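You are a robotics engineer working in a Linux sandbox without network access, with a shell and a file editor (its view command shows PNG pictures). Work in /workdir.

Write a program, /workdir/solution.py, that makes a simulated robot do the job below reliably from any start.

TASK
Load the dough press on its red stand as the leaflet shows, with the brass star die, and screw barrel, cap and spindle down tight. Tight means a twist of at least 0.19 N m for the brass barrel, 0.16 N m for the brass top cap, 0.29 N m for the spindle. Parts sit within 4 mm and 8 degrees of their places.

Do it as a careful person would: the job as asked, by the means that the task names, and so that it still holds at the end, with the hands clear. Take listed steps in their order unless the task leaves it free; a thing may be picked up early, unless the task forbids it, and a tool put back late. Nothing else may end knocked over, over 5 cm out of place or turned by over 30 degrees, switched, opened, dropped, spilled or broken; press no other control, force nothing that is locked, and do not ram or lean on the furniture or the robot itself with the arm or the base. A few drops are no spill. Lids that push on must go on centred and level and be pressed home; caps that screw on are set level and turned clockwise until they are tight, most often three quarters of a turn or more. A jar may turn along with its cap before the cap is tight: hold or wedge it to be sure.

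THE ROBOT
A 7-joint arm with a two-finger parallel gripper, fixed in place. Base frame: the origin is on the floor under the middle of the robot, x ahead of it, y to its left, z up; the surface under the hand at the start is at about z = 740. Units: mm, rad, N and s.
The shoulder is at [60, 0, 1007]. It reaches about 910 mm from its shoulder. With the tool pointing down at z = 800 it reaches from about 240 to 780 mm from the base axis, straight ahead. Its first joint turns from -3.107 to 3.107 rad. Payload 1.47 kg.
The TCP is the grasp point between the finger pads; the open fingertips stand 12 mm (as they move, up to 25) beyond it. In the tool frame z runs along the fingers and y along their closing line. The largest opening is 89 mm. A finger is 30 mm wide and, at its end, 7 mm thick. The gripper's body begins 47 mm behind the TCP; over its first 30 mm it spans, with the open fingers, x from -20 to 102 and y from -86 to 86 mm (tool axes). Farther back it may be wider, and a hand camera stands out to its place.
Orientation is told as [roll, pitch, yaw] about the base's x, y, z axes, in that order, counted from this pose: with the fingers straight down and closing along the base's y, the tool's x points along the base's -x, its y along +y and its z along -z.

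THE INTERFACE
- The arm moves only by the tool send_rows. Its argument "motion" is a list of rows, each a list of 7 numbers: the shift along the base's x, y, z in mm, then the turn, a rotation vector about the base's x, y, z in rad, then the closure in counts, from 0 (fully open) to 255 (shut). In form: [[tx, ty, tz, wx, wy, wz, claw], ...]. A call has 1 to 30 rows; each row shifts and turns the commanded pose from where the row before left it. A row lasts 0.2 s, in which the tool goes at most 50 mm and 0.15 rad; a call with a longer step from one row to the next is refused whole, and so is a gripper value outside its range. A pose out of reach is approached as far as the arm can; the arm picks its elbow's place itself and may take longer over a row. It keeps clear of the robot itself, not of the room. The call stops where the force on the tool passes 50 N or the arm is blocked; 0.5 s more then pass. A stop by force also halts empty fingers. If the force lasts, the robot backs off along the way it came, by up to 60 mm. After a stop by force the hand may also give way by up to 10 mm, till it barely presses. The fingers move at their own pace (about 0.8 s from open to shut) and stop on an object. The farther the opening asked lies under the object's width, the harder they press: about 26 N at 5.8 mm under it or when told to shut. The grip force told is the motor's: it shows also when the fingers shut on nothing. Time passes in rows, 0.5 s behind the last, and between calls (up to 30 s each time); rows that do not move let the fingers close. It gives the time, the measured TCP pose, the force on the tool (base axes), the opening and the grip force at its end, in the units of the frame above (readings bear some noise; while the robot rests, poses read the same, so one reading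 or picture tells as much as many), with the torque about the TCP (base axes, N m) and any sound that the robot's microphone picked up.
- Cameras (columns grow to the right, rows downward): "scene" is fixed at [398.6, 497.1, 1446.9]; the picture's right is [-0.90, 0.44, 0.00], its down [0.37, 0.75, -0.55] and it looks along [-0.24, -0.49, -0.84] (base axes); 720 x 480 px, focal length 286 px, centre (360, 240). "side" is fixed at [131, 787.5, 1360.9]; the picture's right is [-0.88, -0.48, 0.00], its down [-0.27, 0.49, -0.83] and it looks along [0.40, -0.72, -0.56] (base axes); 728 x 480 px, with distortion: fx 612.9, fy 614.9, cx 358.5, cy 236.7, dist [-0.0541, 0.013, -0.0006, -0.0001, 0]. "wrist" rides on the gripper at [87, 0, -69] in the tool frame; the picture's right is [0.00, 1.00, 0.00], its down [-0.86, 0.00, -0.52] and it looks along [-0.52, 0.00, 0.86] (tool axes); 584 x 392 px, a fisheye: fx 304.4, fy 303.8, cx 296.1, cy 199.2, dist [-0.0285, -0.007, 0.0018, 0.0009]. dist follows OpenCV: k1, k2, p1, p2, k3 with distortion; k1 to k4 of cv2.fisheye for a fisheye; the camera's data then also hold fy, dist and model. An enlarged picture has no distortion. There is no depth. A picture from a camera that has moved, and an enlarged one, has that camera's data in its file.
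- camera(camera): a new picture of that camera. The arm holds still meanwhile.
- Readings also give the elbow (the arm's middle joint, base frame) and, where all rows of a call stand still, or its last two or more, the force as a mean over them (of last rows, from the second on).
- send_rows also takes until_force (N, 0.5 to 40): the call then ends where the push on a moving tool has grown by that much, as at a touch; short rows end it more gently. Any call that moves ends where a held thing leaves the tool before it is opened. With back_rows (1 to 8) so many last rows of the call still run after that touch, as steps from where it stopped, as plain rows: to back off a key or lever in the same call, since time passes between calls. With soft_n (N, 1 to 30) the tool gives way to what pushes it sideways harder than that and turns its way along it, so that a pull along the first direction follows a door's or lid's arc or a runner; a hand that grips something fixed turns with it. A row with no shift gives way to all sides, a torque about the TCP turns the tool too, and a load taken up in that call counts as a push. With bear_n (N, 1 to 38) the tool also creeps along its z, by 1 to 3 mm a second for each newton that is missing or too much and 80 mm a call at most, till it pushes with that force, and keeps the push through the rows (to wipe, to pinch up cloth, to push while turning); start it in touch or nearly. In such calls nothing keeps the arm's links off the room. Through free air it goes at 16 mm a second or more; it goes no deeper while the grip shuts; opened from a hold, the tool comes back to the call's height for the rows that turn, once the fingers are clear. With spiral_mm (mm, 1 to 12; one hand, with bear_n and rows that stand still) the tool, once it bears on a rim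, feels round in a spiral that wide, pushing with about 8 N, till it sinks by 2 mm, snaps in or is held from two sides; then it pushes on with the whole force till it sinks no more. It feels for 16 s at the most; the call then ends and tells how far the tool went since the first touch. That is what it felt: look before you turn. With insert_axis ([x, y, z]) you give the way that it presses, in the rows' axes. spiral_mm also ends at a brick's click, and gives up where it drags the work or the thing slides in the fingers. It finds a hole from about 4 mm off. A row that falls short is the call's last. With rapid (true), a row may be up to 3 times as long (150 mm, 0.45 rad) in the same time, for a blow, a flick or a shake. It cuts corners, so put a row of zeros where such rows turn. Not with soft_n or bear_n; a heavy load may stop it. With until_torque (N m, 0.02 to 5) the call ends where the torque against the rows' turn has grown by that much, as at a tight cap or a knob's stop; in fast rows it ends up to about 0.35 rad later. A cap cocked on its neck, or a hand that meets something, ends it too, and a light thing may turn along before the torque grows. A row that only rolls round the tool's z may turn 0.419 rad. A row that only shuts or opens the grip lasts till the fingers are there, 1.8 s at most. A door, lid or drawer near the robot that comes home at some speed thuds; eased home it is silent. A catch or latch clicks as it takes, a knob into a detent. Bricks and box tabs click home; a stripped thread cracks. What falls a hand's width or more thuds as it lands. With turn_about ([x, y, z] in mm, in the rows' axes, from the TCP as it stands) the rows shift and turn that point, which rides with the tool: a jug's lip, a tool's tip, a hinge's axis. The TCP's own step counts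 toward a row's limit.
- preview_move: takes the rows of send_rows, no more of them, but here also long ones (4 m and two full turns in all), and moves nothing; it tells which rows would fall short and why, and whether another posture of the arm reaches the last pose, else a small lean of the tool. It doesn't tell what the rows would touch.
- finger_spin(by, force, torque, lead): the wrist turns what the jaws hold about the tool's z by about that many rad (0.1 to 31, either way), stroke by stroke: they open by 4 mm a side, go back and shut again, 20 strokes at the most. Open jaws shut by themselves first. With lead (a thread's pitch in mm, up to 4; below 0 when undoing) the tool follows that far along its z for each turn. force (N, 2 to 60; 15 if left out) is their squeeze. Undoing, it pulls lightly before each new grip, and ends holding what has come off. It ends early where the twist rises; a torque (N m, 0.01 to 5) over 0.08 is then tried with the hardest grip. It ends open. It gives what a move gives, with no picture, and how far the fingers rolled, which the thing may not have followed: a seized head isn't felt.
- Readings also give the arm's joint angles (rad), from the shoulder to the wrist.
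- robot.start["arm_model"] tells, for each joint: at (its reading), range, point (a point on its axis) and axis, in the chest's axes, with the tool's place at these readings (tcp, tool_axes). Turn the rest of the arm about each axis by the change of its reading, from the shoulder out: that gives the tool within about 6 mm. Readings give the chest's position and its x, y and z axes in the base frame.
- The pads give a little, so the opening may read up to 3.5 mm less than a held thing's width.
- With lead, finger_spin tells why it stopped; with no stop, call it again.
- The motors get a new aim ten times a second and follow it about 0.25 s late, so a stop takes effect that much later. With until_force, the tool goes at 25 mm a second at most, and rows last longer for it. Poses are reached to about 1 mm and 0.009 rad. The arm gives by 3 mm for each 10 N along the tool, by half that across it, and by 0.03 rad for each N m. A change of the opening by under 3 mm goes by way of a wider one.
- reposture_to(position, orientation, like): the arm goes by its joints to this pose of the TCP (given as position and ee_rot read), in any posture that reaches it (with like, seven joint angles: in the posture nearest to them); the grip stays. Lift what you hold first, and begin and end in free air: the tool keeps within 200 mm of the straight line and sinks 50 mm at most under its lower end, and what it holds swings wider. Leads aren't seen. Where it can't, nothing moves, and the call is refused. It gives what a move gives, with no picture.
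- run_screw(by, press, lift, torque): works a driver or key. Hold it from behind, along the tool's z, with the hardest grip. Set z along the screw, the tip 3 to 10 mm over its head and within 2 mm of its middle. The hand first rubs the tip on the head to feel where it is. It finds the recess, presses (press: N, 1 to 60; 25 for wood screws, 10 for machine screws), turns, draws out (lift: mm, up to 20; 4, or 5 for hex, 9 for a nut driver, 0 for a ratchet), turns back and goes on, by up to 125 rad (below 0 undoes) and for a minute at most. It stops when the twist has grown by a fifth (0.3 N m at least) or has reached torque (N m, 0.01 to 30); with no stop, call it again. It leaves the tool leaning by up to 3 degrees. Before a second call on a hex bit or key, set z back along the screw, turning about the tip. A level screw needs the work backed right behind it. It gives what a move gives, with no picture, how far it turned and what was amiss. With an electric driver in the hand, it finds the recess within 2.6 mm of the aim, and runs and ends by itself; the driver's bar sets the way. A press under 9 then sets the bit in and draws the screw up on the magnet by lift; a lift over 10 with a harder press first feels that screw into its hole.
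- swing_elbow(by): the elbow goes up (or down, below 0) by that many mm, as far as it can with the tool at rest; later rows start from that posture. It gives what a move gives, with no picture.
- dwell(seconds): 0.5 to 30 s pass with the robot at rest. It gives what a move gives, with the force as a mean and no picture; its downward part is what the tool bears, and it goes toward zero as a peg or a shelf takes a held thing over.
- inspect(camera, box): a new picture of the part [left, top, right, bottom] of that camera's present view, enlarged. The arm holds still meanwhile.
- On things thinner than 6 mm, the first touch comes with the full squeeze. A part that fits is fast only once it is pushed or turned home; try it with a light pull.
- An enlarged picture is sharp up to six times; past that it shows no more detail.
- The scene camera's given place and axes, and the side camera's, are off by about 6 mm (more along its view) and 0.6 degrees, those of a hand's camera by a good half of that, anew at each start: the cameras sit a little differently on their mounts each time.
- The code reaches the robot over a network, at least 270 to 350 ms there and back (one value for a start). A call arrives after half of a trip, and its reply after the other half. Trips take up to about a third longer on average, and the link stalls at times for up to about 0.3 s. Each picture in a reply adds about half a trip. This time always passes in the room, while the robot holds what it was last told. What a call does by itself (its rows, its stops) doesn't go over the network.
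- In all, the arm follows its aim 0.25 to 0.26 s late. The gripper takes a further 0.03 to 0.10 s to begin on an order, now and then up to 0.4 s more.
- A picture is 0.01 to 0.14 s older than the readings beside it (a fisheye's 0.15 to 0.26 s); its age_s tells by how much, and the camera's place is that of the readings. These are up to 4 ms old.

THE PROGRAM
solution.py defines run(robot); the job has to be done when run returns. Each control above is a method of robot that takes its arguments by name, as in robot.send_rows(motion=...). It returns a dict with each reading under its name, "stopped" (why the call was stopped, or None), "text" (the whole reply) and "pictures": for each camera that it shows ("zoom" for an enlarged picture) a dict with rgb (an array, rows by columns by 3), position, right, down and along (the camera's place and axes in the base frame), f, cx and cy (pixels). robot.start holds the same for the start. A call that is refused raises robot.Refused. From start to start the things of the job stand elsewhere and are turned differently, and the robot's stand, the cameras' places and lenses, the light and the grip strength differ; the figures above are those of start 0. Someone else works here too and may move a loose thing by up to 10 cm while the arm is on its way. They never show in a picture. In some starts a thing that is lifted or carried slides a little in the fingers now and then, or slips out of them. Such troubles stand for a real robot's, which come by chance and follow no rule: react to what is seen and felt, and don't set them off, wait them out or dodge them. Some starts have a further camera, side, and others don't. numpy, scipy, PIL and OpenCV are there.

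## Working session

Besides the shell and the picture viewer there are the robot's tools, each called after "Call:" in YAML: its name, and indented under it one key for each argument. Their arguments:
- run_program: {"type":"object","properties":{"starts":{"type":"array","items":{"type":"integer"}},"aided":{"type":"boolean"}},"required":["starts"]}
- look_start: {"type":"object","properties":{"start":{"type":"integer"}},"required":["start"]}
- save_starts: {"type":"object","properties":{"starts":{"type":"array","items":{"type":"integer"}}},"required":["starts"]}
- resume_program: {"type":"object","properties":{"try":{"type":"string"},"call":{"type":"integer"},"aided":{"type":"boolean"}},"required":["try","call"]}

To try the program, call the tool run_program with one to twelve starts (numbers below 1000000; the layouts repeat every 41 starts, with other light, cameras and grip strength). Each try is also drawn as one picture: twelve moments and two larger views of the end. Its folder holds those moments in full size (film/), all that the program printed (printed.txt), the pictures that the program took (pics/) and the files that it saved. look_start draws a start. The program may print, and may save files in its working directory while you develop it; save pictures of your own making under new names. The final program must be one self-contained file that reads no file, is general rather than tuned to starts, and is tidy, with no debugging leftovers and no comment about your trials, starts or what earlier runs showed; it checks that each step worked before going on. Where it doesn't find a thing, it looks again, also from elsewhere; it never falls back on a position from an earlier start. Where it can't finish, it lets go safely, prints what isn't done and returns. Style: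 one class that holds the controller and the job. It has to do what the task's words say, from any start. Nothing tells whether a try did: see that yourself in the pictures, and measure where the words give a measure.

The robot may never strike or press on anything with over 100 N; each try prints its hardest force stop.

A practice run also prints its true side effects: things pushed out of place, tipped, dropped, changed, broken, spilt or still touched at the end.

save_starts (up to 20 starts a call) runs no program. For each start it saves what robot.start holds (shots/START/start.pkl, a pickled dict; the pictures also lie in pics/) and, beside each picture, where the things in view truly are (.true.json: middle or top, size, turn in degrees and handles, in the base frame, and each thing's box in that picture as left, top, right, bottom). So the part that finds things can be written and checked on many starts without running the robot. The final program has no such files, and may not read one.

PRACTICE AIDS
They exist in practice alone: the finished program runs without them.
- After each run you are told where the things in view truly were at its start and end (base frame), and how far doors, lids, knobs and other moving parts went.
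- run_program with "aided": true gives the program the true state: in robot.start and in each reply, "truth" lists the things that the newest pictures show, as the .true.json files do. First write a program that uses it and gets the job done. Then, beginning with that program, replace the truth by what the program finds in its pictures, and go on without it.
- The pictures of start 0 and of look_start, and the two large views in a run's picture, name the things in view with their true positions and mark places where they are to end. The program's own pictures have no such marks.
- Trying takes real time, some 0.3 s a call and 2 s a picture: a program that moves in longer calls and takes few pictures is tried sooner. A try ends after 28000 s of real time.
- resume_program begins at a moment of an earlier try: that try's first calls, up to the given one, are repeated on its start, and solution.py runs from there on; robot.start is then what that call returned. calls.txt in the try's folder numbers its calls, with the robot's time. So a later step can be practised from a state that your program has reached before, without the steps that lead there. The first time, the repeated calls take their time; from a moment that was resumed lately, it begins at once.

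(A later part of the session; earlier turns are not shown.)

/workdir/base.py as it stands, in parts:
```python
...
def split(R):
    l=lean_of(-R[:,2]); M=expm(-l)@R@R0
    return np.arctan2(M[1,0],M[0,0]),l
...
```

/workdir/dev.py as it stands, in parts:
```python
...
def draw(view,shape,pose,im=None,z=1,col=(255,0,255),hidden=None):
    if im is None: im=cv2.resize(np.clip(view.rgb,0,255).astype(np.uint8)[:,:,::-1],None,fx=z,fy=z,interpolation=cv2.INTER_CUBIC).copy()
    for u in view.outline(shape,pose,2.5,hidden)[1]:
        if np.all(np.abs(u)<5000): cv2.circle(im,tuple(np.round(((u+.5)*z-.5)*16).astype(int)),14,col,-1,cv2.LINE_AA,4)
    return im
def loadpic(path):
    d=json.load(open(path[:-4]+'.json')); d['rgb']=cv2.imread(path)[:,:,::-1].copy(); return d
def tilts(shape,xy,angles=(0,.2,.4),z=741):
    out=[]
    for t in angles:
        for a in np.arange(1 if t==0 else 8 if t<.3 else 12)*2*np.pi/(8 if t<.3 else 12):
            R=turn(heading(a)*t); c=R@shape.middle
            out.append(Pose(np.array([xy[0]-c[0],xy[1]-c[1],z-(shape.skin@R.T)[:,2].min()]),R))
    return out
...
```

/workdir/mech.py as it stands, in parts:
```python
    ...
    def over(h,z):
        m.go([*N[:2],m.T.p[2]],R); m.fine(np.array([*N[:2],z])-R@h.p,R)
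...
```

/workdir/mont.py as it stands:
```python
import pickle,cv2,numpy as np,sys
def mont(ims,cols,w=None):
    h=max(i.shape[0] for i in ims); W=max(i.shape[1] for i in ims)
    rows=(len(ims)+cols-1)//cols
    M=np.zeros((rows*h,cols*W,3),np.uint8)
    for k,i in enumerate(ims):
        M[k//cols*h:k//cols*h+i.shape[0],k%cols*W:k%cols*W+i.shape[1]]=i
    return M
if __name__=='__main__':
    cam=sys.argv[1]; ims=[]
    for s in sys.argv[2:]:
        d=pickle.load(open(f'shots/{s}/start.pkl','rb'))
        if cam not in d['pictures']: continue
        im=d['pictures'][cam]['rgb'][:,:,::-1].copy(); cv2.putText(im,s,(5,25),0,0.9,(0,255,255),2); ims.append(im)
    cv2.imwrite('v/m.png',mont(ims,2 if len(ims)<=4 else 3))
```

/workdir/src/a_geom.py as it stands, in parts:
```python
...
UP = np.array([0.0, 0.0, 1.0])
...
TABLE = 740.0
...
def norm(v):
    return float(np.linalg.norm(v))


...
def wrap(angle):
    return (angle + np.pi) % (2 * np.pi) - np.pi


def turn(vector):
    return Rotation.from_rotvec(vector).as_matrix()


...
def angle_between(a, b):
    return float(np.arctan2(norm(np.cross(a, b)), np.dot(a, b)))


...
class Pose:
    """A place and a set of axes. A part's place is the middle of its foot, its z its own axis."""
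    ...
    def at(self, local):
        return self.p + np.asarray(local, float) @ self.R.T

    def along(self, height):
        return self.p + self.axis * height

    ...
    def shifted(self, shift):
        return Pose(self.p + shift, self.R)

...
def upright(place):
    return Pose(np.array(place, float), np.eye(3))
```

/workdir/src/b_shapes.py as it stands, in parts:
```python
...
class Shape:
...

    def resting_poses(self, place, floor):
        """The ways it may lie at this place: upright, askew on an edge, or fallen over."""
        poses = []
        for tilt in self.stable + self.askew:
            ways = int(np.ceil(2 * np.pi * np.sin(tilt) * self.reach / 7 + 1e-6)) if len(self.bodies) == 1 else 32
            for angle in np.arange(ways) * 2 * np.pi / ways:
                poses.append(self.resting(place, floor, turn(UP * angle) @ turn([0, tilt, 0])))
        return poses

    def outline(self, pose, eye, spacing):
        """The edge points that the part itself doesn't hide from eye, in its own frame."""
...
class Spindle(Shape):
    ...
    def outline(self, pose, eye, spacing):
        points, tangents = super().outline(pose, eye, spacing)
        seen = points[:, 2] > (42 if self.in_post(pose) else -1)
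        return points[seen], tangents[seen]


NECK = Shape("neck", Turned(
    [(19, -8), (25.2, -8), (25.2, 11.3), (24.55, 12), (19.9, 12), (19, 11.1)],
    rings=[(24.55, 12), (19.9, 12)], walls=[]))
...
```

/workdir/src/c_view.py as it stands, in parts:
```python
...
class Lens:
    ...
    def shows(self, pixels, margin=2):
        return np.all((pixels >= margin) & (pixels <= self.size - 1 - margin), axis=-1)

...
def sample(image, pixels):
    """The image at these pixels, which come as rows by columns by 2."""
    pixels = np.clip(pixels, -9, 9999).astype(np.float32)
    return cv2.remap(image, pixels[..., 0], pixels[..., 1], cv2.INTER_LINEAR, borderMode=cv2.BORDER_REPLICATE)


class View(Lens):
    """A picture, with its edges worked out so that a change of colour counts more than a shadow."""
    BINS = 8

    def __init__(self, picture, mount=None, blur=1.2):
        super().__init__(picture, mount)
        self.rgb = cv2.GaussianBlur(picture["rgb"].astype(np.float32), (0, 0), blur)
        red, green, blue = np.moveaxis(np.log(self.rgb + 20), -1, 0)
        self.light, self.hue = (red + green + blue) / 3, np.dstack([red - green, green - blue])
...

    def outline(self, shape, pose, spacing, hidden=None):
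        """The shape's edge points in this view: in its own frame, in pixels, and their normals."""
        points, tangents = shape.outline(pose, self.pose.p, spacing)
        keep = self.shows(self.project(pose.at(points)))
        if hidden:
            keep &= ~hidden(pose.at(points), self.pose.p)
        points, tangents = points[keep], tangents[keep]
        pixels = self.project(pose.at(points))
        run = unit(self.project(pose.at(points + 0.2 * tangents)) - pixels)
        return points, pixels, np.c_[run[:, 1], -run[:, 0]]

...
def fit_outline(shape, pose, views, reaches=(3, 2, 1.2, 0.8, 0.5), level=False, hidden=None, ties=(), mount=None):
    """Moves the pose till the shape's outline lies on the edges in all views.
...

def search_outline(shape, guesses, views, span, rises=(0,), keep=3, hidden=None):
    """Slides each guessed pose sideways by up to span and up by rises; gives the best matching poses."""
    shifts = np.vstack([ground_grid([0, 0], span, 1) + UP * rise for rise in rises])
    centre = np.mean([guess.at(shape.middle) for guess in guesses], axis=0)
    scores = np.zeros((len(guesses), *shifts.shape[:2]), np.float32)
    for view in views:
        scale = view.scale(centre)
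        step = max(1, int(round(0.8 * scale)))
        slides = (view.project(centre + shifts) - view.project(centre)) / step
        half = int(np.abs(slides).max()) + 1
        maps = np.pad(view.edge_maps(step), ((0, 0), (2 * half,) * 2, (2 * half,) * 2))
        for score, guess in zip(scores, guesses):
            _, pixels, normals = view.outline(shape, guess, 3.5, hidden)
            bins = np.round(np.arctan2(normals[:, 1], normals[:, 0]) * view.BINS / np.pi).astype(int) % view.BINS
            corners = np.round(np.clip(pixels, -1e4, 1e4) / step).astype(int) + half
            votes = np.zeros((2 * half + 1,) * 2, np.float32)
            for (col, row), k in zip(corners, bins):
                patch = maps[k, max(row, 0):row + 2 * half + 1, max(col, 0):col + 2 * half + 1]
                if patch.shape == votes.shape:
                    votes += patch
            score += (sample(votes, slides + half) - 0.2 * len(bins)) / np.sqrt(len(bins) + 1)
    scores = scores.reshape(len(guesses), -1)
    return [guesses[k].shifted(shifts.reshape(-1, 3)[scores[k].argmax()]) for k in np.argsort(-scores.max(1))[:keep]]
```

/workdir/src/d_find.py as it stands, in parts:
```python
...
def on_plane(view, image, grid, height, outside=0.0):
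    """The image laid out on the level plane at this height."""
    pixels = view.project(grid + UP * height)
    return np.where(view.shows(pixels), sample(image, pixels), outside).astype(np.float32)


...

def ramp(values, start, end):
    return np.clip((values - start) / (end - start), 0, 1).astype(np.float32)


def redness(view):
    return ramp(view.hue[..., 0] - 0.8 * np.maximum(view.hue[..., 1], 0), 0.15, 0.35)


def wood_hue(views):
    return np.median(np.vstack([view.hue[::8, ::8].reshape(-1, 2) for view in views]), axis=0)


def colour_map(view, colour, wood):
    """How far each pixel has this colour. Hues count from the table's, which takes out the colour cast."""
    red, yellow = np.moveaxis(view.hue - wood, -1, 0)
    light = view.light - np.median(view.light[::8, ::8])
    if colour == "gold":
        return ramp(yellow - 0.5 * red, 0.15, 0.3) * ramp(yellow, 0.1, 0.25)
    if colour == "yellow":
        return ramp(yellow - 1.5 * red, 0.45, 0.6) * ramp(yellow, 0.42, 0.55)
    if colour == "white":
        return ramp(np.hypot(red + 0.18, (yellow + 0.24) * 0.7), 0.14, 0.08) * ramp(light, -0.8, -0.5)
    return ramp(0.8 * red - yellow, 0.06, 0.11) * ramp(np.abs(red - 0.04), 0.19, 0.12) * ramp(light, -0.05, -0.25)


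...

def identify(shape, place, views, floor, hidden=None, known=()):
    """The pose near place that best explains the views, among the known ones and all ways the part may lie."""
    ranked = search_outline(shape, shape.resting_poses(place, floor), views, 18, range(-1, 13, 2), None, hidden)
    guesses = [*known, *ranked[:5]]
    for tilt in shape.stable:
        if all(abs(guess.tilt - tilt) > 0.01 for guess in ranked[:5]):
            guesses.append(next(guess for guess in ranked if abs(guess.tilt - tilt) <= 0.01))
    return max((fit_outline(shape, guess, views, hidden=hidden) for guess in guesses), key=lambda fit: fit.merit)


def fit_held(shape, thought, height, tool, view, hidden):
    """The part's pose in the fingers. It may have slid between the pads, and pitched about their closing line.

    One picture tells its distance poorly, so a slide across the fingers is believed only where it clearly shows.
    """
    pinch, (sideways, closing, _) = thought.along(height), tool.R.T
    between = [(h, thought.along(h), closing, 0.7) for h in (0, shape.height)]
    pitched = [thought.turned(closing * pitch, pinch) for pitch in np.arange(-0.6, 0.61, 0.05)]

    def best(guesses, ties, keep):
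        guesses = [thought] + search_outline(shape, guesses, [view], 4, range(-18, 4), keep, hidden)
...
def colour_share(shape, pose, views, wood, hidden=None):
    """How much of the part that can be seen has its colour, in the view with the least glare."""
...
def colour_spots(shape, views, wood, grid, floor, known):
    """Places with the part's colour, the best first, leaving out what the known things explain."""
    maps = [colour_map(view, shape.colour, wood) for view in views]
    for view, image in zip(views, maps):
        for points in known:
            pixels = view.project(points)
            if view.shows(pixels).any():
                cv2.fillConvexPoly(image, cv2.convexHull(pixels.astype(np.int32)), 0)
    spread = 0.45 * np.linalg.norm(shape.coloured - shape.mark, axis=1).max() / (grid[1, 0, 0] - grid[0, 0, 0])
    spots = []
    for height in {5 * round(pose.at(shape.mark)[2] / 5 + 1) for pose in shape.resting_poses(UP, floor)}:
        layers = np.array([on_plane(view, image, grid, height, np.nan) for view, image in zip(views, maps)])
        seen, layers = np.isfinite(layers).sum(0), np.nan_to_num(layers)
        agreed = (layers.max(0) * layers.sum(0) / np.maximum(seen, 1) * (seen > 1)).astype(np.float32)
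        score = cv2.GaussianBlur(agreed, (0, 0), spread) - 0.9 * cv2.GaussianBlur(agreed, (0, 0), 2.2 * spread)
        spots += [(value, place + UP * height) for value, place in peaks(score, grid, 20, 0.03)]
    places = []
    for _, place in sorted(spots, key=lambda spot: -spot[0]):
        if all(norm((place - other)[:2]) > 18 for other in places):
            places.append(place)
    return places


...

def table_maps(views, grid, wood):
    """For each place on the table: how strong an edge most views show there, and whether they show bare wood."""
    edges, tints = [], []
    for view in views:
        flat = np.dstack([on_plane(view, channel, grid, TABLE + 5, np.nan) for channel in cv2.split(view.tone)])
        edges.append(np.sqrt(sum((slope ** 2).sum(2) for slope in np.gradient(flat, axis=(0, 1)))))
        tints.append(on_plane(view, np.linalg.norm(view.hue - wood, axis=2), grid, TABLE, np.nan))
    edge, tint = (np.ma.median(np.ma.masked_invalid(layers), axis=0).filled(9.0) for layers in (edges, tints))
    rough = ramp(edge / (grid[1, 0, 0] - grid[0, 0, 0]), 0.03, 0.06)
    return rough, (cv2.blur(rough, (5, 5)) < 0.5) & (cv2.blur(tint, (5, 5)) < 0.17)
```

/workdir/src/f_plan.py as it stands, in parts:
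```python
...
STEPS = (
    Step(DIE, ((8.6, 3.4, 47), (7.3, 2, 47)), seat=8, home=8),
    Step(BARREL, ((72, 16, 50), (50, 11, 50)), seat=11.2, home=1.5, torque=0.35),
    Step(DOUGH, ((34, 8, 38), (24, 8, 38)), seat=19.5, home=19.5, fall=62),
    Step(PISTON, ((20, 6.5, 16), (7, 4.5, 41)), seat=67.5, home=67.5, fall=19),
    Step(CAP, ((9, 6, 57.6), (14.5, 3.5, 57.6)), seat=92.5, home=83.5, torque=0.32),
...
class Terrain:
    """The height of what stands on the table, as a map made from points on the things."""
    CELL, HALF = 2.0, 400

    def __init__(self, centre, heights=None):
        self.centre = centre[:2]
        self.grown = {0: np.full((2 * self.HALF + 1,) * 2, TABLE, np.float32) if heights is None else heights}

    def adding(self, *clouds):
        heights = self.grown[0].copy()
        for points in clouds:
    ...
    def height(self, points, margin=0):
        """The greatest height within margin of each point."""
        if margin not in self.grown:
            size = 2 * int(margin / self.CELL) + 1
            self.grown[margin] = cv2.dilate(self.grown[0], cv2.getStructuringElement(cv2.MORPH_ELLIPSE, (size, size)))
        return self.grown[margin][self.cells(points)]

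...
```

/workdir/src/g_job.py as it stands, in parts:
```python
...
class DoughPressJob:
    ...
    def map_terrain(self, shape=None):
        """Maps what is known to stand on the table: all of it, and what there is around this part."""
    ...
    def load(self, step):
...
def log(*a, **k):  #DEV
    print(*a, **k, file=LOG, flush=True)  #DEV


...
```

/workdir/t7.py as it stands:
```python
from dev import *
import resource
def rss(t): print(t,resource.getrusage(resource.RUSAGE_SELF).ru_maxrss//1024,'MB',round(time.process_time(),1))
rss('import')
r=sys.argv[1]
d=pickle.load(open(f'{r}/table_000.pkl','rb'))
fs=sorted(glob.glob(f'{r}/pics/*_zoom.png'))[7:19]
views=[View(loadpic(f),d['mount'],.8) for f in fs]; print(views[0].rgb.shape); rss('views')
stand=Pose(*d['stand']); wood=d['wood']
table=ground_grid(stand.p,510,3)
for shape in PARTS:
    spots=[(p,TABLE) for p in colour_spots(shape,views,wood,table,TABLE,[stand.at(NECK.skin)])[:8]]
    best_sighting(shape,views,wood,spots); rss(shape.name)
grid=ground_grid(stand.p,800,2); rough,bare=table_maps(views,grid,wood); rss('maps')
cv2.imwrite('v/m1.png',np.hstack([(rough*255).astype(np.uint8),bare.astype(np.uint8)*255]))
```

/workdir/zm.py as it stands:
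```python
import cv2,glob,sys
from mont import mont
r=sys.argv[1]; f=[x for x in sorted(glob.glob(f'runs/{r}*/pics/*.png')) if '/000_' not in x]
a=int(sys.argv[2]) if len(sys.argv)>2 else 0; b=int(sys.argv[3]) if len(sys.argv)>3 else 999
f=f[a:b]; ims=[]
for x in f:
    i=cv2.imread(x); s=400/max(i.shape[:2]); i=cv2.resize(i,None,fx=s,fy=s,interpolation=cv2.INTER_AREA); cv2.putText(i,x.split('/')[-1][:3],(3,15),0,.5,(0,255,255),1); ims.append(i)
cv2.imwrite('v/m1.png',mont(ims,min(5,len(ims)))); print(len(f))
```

View /workdir/v/m1.png

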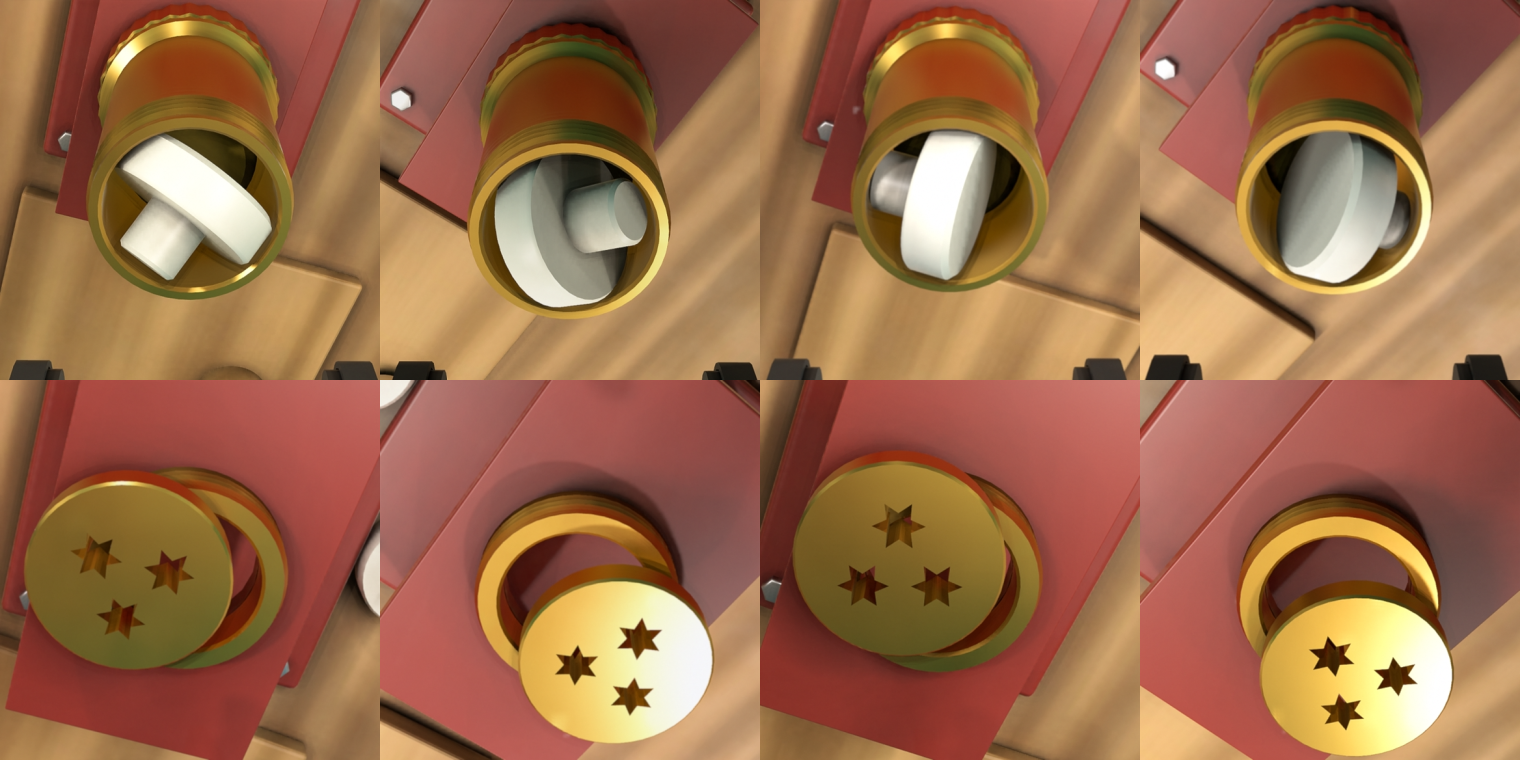

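```bash
cd /workdir && python - <<'P'
def sub(f,a,b):
    t=open(f).read(); assert t.count(a)==1,(f,a,t.count(a)); open(f,'w').write(t.replace(a,b))
C='src/c_view.py'
t=open(C).read()
i,j=t.index('class View(Lens):'),t.index('    def outline(self, shape, pose, spacing, hidden=None):')
t=t[:i]+'''def hue_of(tone):
    """How far red exceeds green, and green exceeds blue."""
    return np.stack([tone[..., 2] / 1.5, tone[..., 1] - tone[..., 2] / 3], -1)


class View(Lens):
    """A picture as a tone of lightness, yellowness and redness, so that a change of colour outweighs a shadow."""
    BINS = 8

    def __init__(self, picture, mount=None, blur=1.2):
        super().__init__(picture, mount)
        self.rgb = picture["rgb"]  #DEV
        smooth = cv2.GaussianBlur(picture["rgb"].astype(np.float32), (0, 0), blur)
        red, green, blue = cv2.split(np.log(smooth + 20))
        self.tone = np.dstack([(red + green + blue) / 3, (red + green) / 2 - blue, 1.5 * (red - green)])

    def edge_maps(self, low, high, step):
        """For each direction, how surely an edge runs that way nearby, in every step-th pixel from low to high."""
        cols, rows = (np.clip(np.arange(a, b), 0, size - 1) for a, b, size in zip(low, high, self.size))
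        tone = self.tone[np.ix_(rows, cols)]
        if step > 1:
            tone = cv2.GaussianBlur(tone, (0, 0), 0.4 * step)[::step, ::step]
        gx, gy = (cv2.Sobel(tone, cv2.CV_32F, *order) / 8 for order in ((1, 0), (0, 1)))
        xx, xy, yy = (gx * gx).sum(2), (gx * gy).sum(2), (gy * gy).sum(2)
        strength = np.sqrt(np.hypot(xx - yy, 2 * xy))
        direction = np.arctan2(2 * xy, xx - yy) / 2
        here, across = np.dstack(np.indices(strength.shape)[::-1]), np.dstack([np.cos(direction), np.sin(direction)])
        crest = (strength >= sample(strength, here + across)) & (strength >= sample(strength, here - across))
        sure = ramp(strength, 0.01, 0.05) * crest
        maps = []
        for k in range(self.BINS):
            own = sure * ramp(np.abs(wrap(2 * direction - 2 * np.pi * k / self.BINS)), 1.12, 0.42)
            maps.append(np.max([own, 0.92 * grow(own, 1), 0.68 * grow(own, 2)], axis=0))
        return maps

'''+t[j:]
t=t.replace('''def hue_of(tone):''','''def ramp(values, start, end):
    return np.clip((values - start) / (end - start), 0, 1).astype(np.float32)


def grow(image, cells):
    return cv2.dilate(image, cv2.getStructuringElement(cv2.MORPH_ELLIPSE, (2 * cells + 1,) * 2))


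def hue_of(tone):''')
i=t.index('        maps = np.pad(view.edge_maps')
j=t.index('            score += (sample(votes')
t=t[:i]+'''        outlines = [view.outline(shape, guess, 3.5, hidden)[1:] for guess in guesses]
        shown = np.vstack([view.size / 2 if not any(len(pixels) for pixels, _ in outlines) else pixels
                           for pixels, _ in outlines]).astype(int)
        low = shown.min(0) - (half + 4) * step
        maps = view.edge_maps(low, shown.max(0) + (half + 5) * step, step)
        for score, (pixels, normals) in zip(scores, outlines):
            bins = np.round(np.arctan2(normals[:, 1], normals[:, 0]) * view.BINS / np.pi).astype(int) % view.BINS
            votes = np.zeros((2 * half + 1,) * 2, np.float32)
            for (col, row), k in zip(np.round((pixels - low) / step).astype(int), bins):
                votes += maps[k][row - half:row + half + 1, col - half:col + half + 1]
'''+t[j:]
t=t.replace('''        shown = np.vstack([view.size / 2 if not any(len(pixels) for pixels, _ in outlines) else pixels
                           for pixels, _ in outlines]).astype(int)
''','''        shown = np.vstack([pixels for pixels, _ in outlines]).astype(int)
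        if not len(shown):
            continue
''')
open(C,'w').write(t)

D='src/d_find.py'
sub(D,'''def ramp(values, start, end):
    return np.clip((values - start) / (end - start), 0, 1).astype(np.float32)


''','')
sub(D,"    return ramp(view.hue[..., 0] - 0.8 * np.maximum(view.hue[..., 1], 0), 0.15, 0.35)","    red, yellow = cv2.split(hue_of(view.tone))\n    return ramp(red - 0.8 * np.maximum(yellow, 0), 0.15, 0.35)")
sub(D,"view.hue[::8, ::8].reshape","hue_of(view.tone[::8, ::8]).reshape")
sub(D,'''    red, yellow = np.moveaxis(view.hue - wood, -1, 0)
    light = view.light - np.median(view.light[::8, ::8])
''','''    red, yellow = cv2.split(hue_of(view.tone) - wood)
    light = view.tone[..., 0] - np.median(view.tone[::8, ::8, 0])
''')
sub(D,'''    return np.where(view.shows(pixels), sample(image, pixels), outside).astype(np.float32)''','''    flat = sample(image, pixels)
    flat[~view.shows(pixels)] = outside
    return flat''')
t=open(D).read()
i=t.index('def table_maps')
t=t[:i]+'''def table_maps(views, grid, wood):
    """For each place on the table: how strong an edge most views show there, and whether they show bare wood."""
    strips = []
    for strip in np.array_split(grid, 16):
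        flats = np.array([on_plane(view, view.tone, strip, TABLE + 5, np.nan) for view in views])
        edges = np.sqrt(sum((slope ** 2).sum(3) for slope in np.gradient(flats, axis=(1, 2))))
        layers = np.stack([edges, np.linalg.norm(hue_of(flats) - wood, axis=3)], -1)
        strips.append(np.ma.median(np.ma.masked_invalid(layers), axis=0).filled(9.0))
    edge, tint = cv2.split(np.vstack(strips))
    rough = ramp(edge / (grid[1, 0, 0] - grid[0, 0, 0]), 0.03, 0.06)
    return rough, (cv2.blur(rough, (5, 5)) < 0.15) & (cv2.blur(tint, (5, 5)) < 0.17)


'''
i,j=t.index('def identify'),t.index('def fit_held')
t=t[:i]+'''def identify(shape, place, views, floor, hidden=None, known=()):
    """The pose near place that best explains the views, among the known ones and the ways the part may rest."""
    guesses = shape.resting_poses(place, floor, shape.stable + shape.askew)
    ranked = search_outline(shape, guesses, views, 18, range(-1, 13, 2), None, hidden)
    guesses = [*known, *ranked[:5]]
    if known:
        guesses += [next(guess for guess in ranked if abs(guess.tilt - tilt) < 0.01) for tilt in shape.stable]
    return max((fit_outline(shape, guess, views, hidden=hidden) for guess in guesses), key=lambda fit: fit.merit)


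def identify_anyhow(shape, place, views, hidden, wood):
    """The best pose near place at any tilt, for a part that may have fallen onto or against something."""
    guesses = [pose.shifted(place - pose.at(shape.mark))
               for pose in shape.resting_poses(place, TABLE, np.linspace(0, np.pi, 13))]
    fits = [fit_outline(shape, guess, views, hidden=hidden)
            for guess in search_outline(shape, guesses, views, 24, range(-24, 25, 2), 12, hidden)]
    return max(fits, key=lambda fit: fit.merit * colour_share(shape, fit.pose, views, wood, hidden))


'''+t[j:]
t=t.replace("shape.resting_poses(UP, floor)}","shape.resting_poses(UP, floor, shape.stable)}")
open(D,'w').write(t)
sub('src/b_shapes.py','''    def resting_poses(self, place, floor):
        """The ways it may lie at this place: upright, askew on an edge, or fallen over."""
        poses = []
        for tilt in self.stable + self.askew:
''','''    def resting_poses(self, place, floor, tilts):
        """The ways it may lie at this place with these tilts."""
        poses = []
        for tilt in tilts:
''')
sub('src/f_plan.py','''            size = 2 * int(margin / self.CELL) + 1
            self.grown[margin] = cv2.dilate(self.grown[0], cv2.getStructuringElement(cv2.MORPH_ELLIPSE, (size, size)))
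''','''            self.grown[margin] = grow(self.grown[0], int(margin / self.CELL))
''')
sub('src/f_plan.py',"CELL, HALF = 2.0, 400","CELL, HALF = 2.0, 320")
P
sed -i 's/grid=ground_grid(stand.p,800,2)/grid=ground_grid(stand.p,640,2)/; s/    best_sighting(shape,views,wood,spots); rss(shape.name)/    p=best_sighting(shape,views,wood,spots); rss(shape.name+str(p.p-d["loose"][shape.name][0]))/' t7.py; python t7.py runs/029_start6
cat > t8.py <<'P'
from dev import *
class R: 
    start=pickle.load(open('/workdir/shots/7/start.pkl','rb'))
ims=[]
for s,k,truth,n in ((5,3,(518,216,893),2),(15,3,(514,269,889),2),(11,0,(556,272,820),2),(16,0,(558,327,820),2)):
    r=f'runs/029_start{s}'; d=pickle.load(open(f'{r}/table_000.pkl','rb'))
    views=[View(loadpic(f),d['mount']) for f in sorted(glob.glob(f'{r}/pics/*_zoom.png'))[-2:]]
    job=DoughPressJob(R); job.stand=Pose(*d['stand']); shape=STEPS[k].shape
    for st in STEPS[:k]: job.loaded[st.shape]=upright(job.stand.along(st.home))
    job.map_terrain(shape); hidden=job.around.hides
    t=time.time(); fit=identify_anyhow(shape,np.array(truth)+[9,-8,-12.],views,hidden,d['wood'])
    print(s,fit.pose.at(shape.middle)-truth,np.degrees(fit.pose.tilt),fit.support,colour_share(shape,fit.pose,views,d['wood'],hidden),time.time()-t)
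    pickle.dump((fit.pose.p,fit.pose.R),open(f'v/jam{s}.pkl','wb'))
    ims+=[cv2.resize(draw(v,shape,fit.pose,hidden=hidden),(300,300)) for v in views]
cv2.imwrite('v/m2.png',mont(ims,4))
P
python t8.py
```

```text
import 97 MB 1.5
(584, 584, 3)
views 180 MB 2.1
brass star die[0.011 0.005 0.032] 209 MB 6.0
brass barrel[-0.005  0.004  0.   ] 209 MB 10.8
dough roll[ 0.027 -0.101  0.335] 209 MB 12.9
white piston[-0.002 -0.004  0.006] 209 MB 17.3
brass top cap[-0.011  0.001 -0.001] 209 MB 26.7
spindle[-0.202 -1.784  0.422] 209 MB 39.1
maps 209 MB 42.4
5 [ 1.569  3.318 -3.864] 166.84998125248438 0.7813647389411926 0.8019173741340637 4.939709424972534
15 [ 3.862  9.406 -9.765] 154.70680301193534 0.7535278797149658 0.8120587468147278 4.4801344871521
11 [0.287 0.15  0.231] 0.8002681189416277 0.9897959232330322 0.9871267676353455 5.088348865509033
16 [-0.973  1.603 -2.131] 1.5401863537578786 0.6488518714904785 0.9639332294464111 4.863889217376709
```

```bash
cd /workdir && cat > t8.py <<'P'
from dev import *
class R: 
    start=pickle.load(open('/workdir/shots/7/start.pkl','rb'))
ims=[]
for s,k,truth,tl in ((5,3,(518,216,893),63),(15,3,(514,269,889),108),(16,0,(558,327,820),0)):
    r=f'runs/029_start{s}'; d=pickle.load(open(f'{r}/table_000.pkl','rb'))
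    views=[View(loadpic(f),d['mount']) for f in sorted(glob.glob(f'{r}/pics/*_zoom.png'))[-2:]]
    job=DoughPressJob(R); job.stand=Pose(*d['stand']); shape=STEPS[k].shape
    for st in STEPS[:k]: job.loaded[st.shape]=upright(job.stand.along(st.home))
    job.map_terrain(shape); hidden=job.around.hides
    fits=[]
    for a in np.radians(np.arange(0,360,10) if tl else [0]):
        Rm=turn(UP*a)@turn([0,np.radians(tl),0]); fits.append(fit_outline(shape,Pose(np.array(truth)-Rm@shape.middle,Rm),views,hidden=hidden))
    fit=max(fits,key=lambda f:f.merit)
    print(s,fit.pose.at(shape.middle)-truth,np.degrees(fit.pose.tilt),fit.support,fit.length,fit.merit,colour_share(shape,fit.pose,views,d['wood'],hidden))
    pickle.dump((fit.pose.p,fit.pose.R),open(f'v/jam{s}.pkl','wb'))
    ims+=[cv2.resize(draw(v,shape,fit.pose,hidden=hidden),(380,380)) for v in views]
    place=np.array(truth)+[9,-8,-12.]
    guesses = [pose.shifted(place - pose.at(shape.mark)) for pose in shape.resting_poses(place, TABLE, np.linspace(0, np.pi, 13))]
    ranked=search_outline(shape, guesses, views, 24, range(-24, 25, 2), None, hidden)
    print(len(ranked),[(i,round(norm(g.at(shape.middle)-fit.pose.at(shape.middle))),round(np.degrees(angle_between(g.axis,fit.pose.axis)))) for i,g in enumerate(ranked) if angle_between(g.axis,fit.pose.axis)<.3])
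    for g in ranked[:6]:
        f=fit_outline(shape,g,views,hidden=hidden); print('   ',g.at(shape.middle)-truth,round(np.degrees(g.tilt)),f'{f.support:.2f} {f.length:.0f} {f.merit:.1f}')
cv2.imwrite('v/m2.png',mont(ims,4))
P
python t8.py
```

```text
5 [-0.725 -0.449  0.812] 64.15183929174741 0.8052066564559937 222.0 8.272392868137715 0.8980673551559448
172 [(18, 3, 11), (19, 1, 4), (61, 1, 16)]
    [  1.   6. -10.] 180 0.79 140 6.4
    [ 2.  6. -4.] 165 0.70 178 6.0
    [-1.  2. -8.] 165 0.70 140 5.3
    [  5.  -3. -16.] 150 0.70 143 5.4
    [ 2.  3. -6.] 165 0.78 161 6.7
    [ -5.   6. -10.] 165 0.56 151 3.8
15 [0.549 0.132 0.691] 107.41420632512961 0.6736454367637634 207.0 6.095196421017726 0.9813097715377808
172 [(12, 2, 4), (26, 7, 13), (44, 8, 13)]
    [ 8.  9. -8.] 165 0.59 147 4.2
    [  4.  13. -10.] 150 0.75 144 6.0
    [-1. -1.  0.] 135 0.62 182 5.0
    [ 6.  3. -6.] 180 0.75 135 5.9
    [  9.  12. -10.] 150 0.62 147 4.5
    [ 3. -1. -6.] 165 0.66 137 4.9
16 [0.108 0.454 0.134] 0.22710733830029095 0.9608932137489319 223.5 10.627794106148396 0.9750019311904907
170 [(9, 8, 0), (12, 9, 15), (18, 19, 15), (20, 19, 15), (21, 7, 15), (22, 5, 15), (28, 5, 15)]
    [ 16. -10. -20.] 150 0.55 184 4.0
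    [ 15. -10. -20.] 30 0.61 113 3.8
    [ 18.  -8. -22.] 45 0.52 122 3.0
    [ 16.  -8. -18.] 30 0.51 142 3.1
    [ 17.  -6. -18.] 150 0.57 208 4.7
    [ 15.  -9. -16.] 165 0.53 207 4.0
```

View /workdir/v/m2.png

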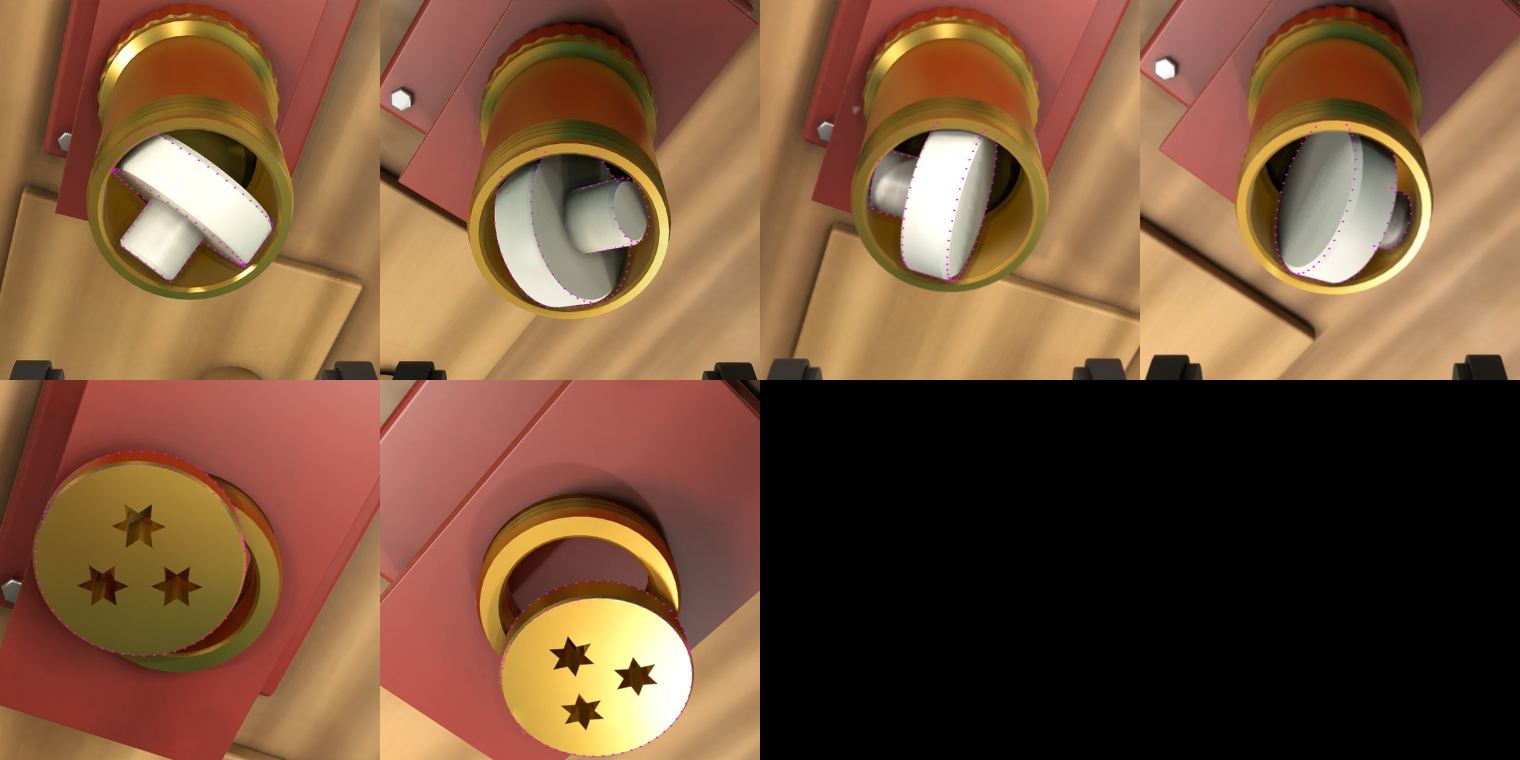

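```bash
cd /workdir && python - <<'P'
def sub(f,a,b):
    t=open(f).read(); assert t.count(a)==1,(f,a,t.count(a)); open(f,'w').write(t.replace(a,b))
C='src/c_view.py'
sub(C,'''keep=3, hidden=None):
    """Slides each guessed pose sideways by up to span and up by rises; gives the best matching poses."""''','''keep=3, hidden=None, others=()):
    """Slides each guessed pose sideways by up to span and up by rises; gives the best matching poses.

    The edges of the others, given as (shape, pose), don't count.
    """''')
sub(C,'''        for score, (pixels, normals) in zip(scores, outlines):
''','''        for other in others:
            for pixel in (view.outline(*other, 1.0)[1] - low) / step:
                for layer in maps:
                    cv2.circle(layer, np.round(pixel).astype(int), 2, 0, -1)
        for score, (pixels, normals) in zip(scores, outlines):
''')
D='src/d_find.py'
t=open(D).read()
i,j=t.index('def identify_anyhow'),t.index('def fit_held')
t=t[:i]+'''def identify_anyhow(shape, place, views, hidden, others, wood):
    """The best pose near place at any tilt and height, for a part that has fallen onto or against the others."""
    poses, fits = shape.resting_poses(place, TABLE, np.linspace(0, np.pi, 13)), []
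    for rise in (-16, 0, 16):
        guesses = [pose.shifted(place + UP * rise - pose.at(shape.mark)) for pose in poses]
        fits += [fit_outline(shape, guess, views, hidden=hidden)
                 for guess in search_outline(shape, guesses, views, 24, range(-8, 9, 2), 6, hidden, others)]
    return max(fits, key=lambda fit: fit.merit * colour_share(shape, fit.pose, views, wood, hidden) ** 2)


'''+t[j:]
open(D,'w').write(t)
P
cat > t8.py <<'P'
from dev import *
class R: 
    start=pickle.load(open('/workdir/shots/7/start.pkl','rb'))
ims=[]; rng=np.random.default_rng(0)
for s,k,truth,n in ((5,3,(518,216,893),2),(15,3,(514,269,889),2),(11,0,(556,272,820),2),(16,0,(558,327,820),2)):
    r=f'runs/029_start{s}'; d=pickle.load(open(f'{r}/table_000.pkl','rb'))
    views=[View(loadpic(f),d['mount']) for f in sorted(glob.glob(f'{r}/pics/*_zoom.png'))[-2:]]
    job=DoughPressJob(R); job.stand=Pose(*d['stand']); shape=STEPS[k].shape
    for st in STEPS[:k]: job.loaded[st.shape]=upright(job.stand.along(st.home))
    job.map_terrain(shape); hidden=job.around.hides
    for _ in range(3):
        t=time.time(); fit=identify_anyhow(shape,np.array(truth)+rng.uniform(-18,18,3),views,hidden,[(NECK,job.stand),*job.loaded.items()],d['wood'])
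        print(s,fit.pose.at(shape.middle)-truth,np.degrees(fit.pose.tilt),fit.support,colour_share(shape,fit.pose,views,d['wood'],hidden),time.time()-t)
P
python t8.py; grep -n "examine spindle" runs/029_start8/log.txt; ls runs/029_start8/pics | tail -3; python zm.py 029_start8 -82 -62
```

```text
5 [-0.693 -0.263  0.395] 62.93939515455206 0.7681504487991333 0.9151366353034973 8.906631708145142
5 [-0.693 -0.27   0.406] 62.921469661542424 0.7695035934448242 0.9148887395858765 9.043769598007202
5 [-0.693 -0.266  0.402] 62.92440689452473 0.7681504487991333 0.9150359630584717 9.131927728652954
15 [0.506 0.099 0.637] 107.72405071151476 0.6440969109535217 0.982208788394928 8.606987953186035
15 [0.506 0.093 0.654] 107.73432205860351 0.6582726240158081 0.9829214215278625 9.301566123962402
15 [0.538 0.102 0.713] 107.5160523234356 0.6614984273910522 0.9831368923187256 10.695202350616455
11 [0.427 0.141 0.33 ] 1.2993688428962316 0.9756575226783752 0.9826751947402954 8.6252281665802
11 [0.369 0.029 0.423] 1.2932930873032114 0.9890003204345703 0.988227128982544 8.958090543746948
11 [0.389 0.144 0.361] 0.7866852341470582 0.9763513803482056 0.9911145567893982 9.530612230300903
16 [0.125 0.459 0.16 ] 0.36989309855301067 0.9629049301147461 0.9718295931816101 9.057462215423584
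16 [0.104 0.455 0.134] 0.2655678914120892 0.9607530832290649 0.9750789403915405 8.448667764663696
16 [0.114 0.456 0.147] 0.2787961355072689 0.9605628252029419 0.9752944111824036 8.66817569732666
97:examine spindle [0.3 0.7 -0.9 t1/0] [-0.4 0.1 -0.9 t0/0] sup 0.81 col 0.73
107:examine spindle [-15.4 18.8 -8.8 t0/0] [-0.5 0.7 -10.9 t0/0] sup 0.32 col 0.42
539_zoom.png
541_zoom.json
541_zoom.png
20
```

View /workdir/runs/029_start8/film.png

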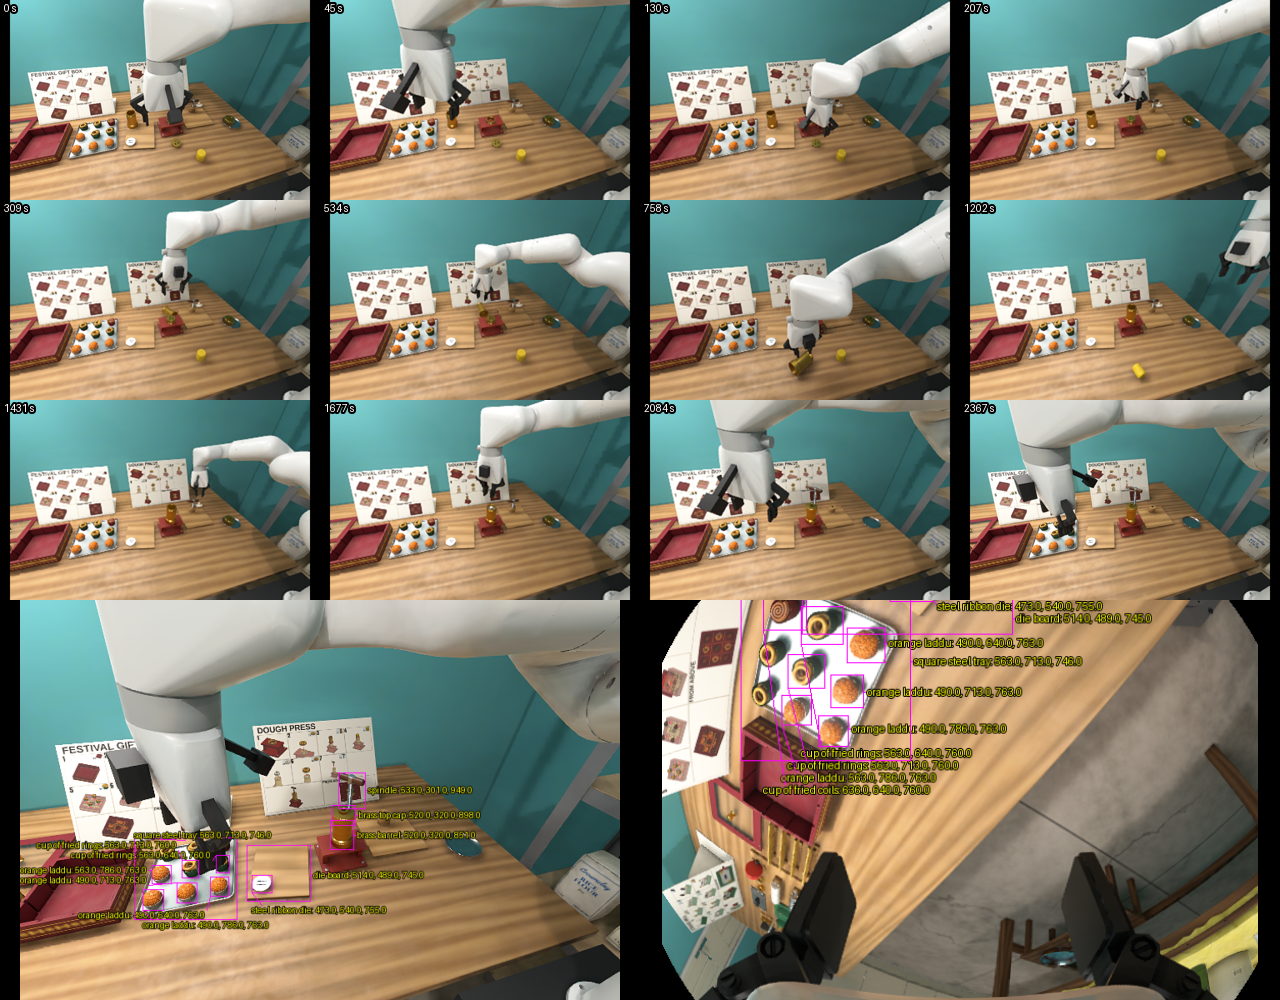

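```bash
cd /workdir && grep -n -B9 -A8 "force on the tool passed" runs/029_start14/log.txt | cut -c1-260; grep -h "^thread" runs/0*/log.txt; grep -B3 -A3 "out of reach" runs/029_start6/log.txt | cut -c1-200
```

```text
131-set on short -2.0 [  82.22 -169.28  -54.45] True [0.5, 0.6, 0.9] 64.6
132-examine spindle [0.3 -1.3 -1.7 t0/0] [0.5 -0.4 0.8 t0/0] sup 0.80 col 0.61
133-grasp hold 0.00 lean 0.00 open 78 via None crowd 0.0 risk 0.00 [531.83   0.96  -1.34]
134-elbow [232.3, 165.8, 1186.3] [ 0.97  0.84 -1.15  1.53  0.79  1.29  0.96] -> [239.9, 53.6, 1238.5] [ 0.35  0.51 -0.21  1.57  0.11  1.07  1.34] None [540.66   1.07   1.41]
135-pregrasp [0.3 -0.1 1.1 t0/0] 0.85 [0.4 -0.3 0.8 t0/0] 0.84
136-gripped 64.0 [-0.92  0.64 -0.56] [-0.3, 0.2, -0.2] [-0.03  0.58  0.24  1.62 -0.16  0.96 -1.24]
137-held tied 0.90 0.3 level 0.86 -> [-0.08  0.43  0.68] 0.3 [-0.2 -0.0 1.1 t0/1]
138-set on short -0.2 [  0.43   0.28 105.47] True [0.6, 1.3, -0.7] 64.0
139-thread 4.5 rise 0.1 [-0.69, 3.1, -1.41] [ -0.26   0.62 103.17]
140:STOP stopped in row 4: the force on the tool passed its limit at 50 N (the readings are from after the stop); the commanded pose is now the measured one 2478.1 [568.7, 267.7, 1021.1] [1.3, 0.8, 7.0]
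141-STOP stopped in row 5: the held thing left the tool; the commanded pose is now the measured one 2483.3 [571.1, 266.1, 1023.2] [0.1, 0.4, -0.9]
142-MISHAP the spindle slipped out 2483.3
143-TRUTH {'brass star die': ([570.0, 270.0, 816.0], None, 67.0), 'dough roll': ([572.0, 269.0, 846.0], None, -122.0), 'white piston': ([570.0, 270.0, 883.0], None, -151.0), 'brass barrel': ([570.0, 270.0, 851.0], None, 120.0), 'brass top cap': ([570.0, 270.0,
144-on press spindle [ 0.05 -0.15 10.12] tilt 0.5 sup 0.85 col 0.74 [0.2 -0.2 0.4 t0/0]
145-  1.44:0.10   1.49:0.11   1.53:0.11   1.58:0.11   1.63:0.14   1.68:0.16   1.73:0.20   1.77:0.18   1.82:0.17   1.87:0.19   1.92:0.18   1.97:0.19   2.02:0.22   2.06:0.23   2.11:0.24   2.16:0.26   2.20:0.42  steady [0.4, 0.38, 0.43, 0.39, 0.38]TRUTH {'brass s
146-on press spindle [-0.36  0.67  0.38] tilt 0.7 sup 0.74 col 0.66 [-0.2 0.6 0.6 t1/0]
147-LOADED spindle 2722.7 cpu 343 wall 3513
thread 4.5 rise 0.0 [-5.85, 2.85, -3.14] [ -0.66   0.11 104.45]
thread 4.5 rise 0.0 [4.8, 4.8, -3.75] [  1.49   0.46 103.8 ]
thread 4.5 rise 0.1 [2.13, 0.6, -6.59] [  0.7   0.3 103.6]
thread 4.5 rise 0.0 [-0.06, 0.12, -8.65] [  0.36   0.07 104.01]
thread 4.5 rise 0.0 [0.88, 2.23, -4.35] [  0.67   0.75 103.51]
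thread 4.5 rise 0.0 [8.33, 4.25, -5.17] [  0.16   0.35 103.76]
thread 4.5 rise 0.0 [-2.46, -0.24, -7.24] [ -1.4    0.17 104.12]
thread 4.5 rise 0.0 [1.14, -2.22, -4.86] [ -0.85  -0.69 104.  ]
thread 4.5 rise 0.0 [7.67, -7.27, -4.38] [  0.76  -0.3  104.17]
thread 4.5 rise 0.0 [1.94, 3.58, -4.31] [  0.42   0.39 103.37]
thread 4.5 rise 0.0 [7.01, 5.56, -3.2] [  0.87   0.75 103.72]
thread 4.5 rise 0.1 [-0.69, 3.1, -1.41] [ -0.26   0.62 103.17]
thread 4.5 rise 0.1 [0.81, 3.24, -3.35] [  0.16   0.68 104.55]
held tied 0.86 0.3 slid 0.85 0.2 -0.1 level 0.86 -> [-0.32  0.17 -0.46] 0.0 [-0.2 0.2 1.0 t0/0]
set down spindle 0 lean 0.52 [614.89   1.71   0.06] [281.95 425.63   0.  ]
set on short 1.4 [  71.42 -173.98  -51.11] True [-0.1, -0.3, 0.4] 64.2
MISHAP the arm didn't get there (out of reach) 2493.2
examine spindle [1.2 -0.5 1.3 t0/0] [0.3 -0.6 0.3 t0/0] sup 0.58 col 0.72
grasp hold 0.00 lean 0.00 open 78 via None crowd 0.0 risk 0.00 [463.8    0.84   0.09]
pregrasp [0.4 -0.8 0.8 t0/0] 0.83 [0.3 -0.6 0.6 t0/0] 0.81
```

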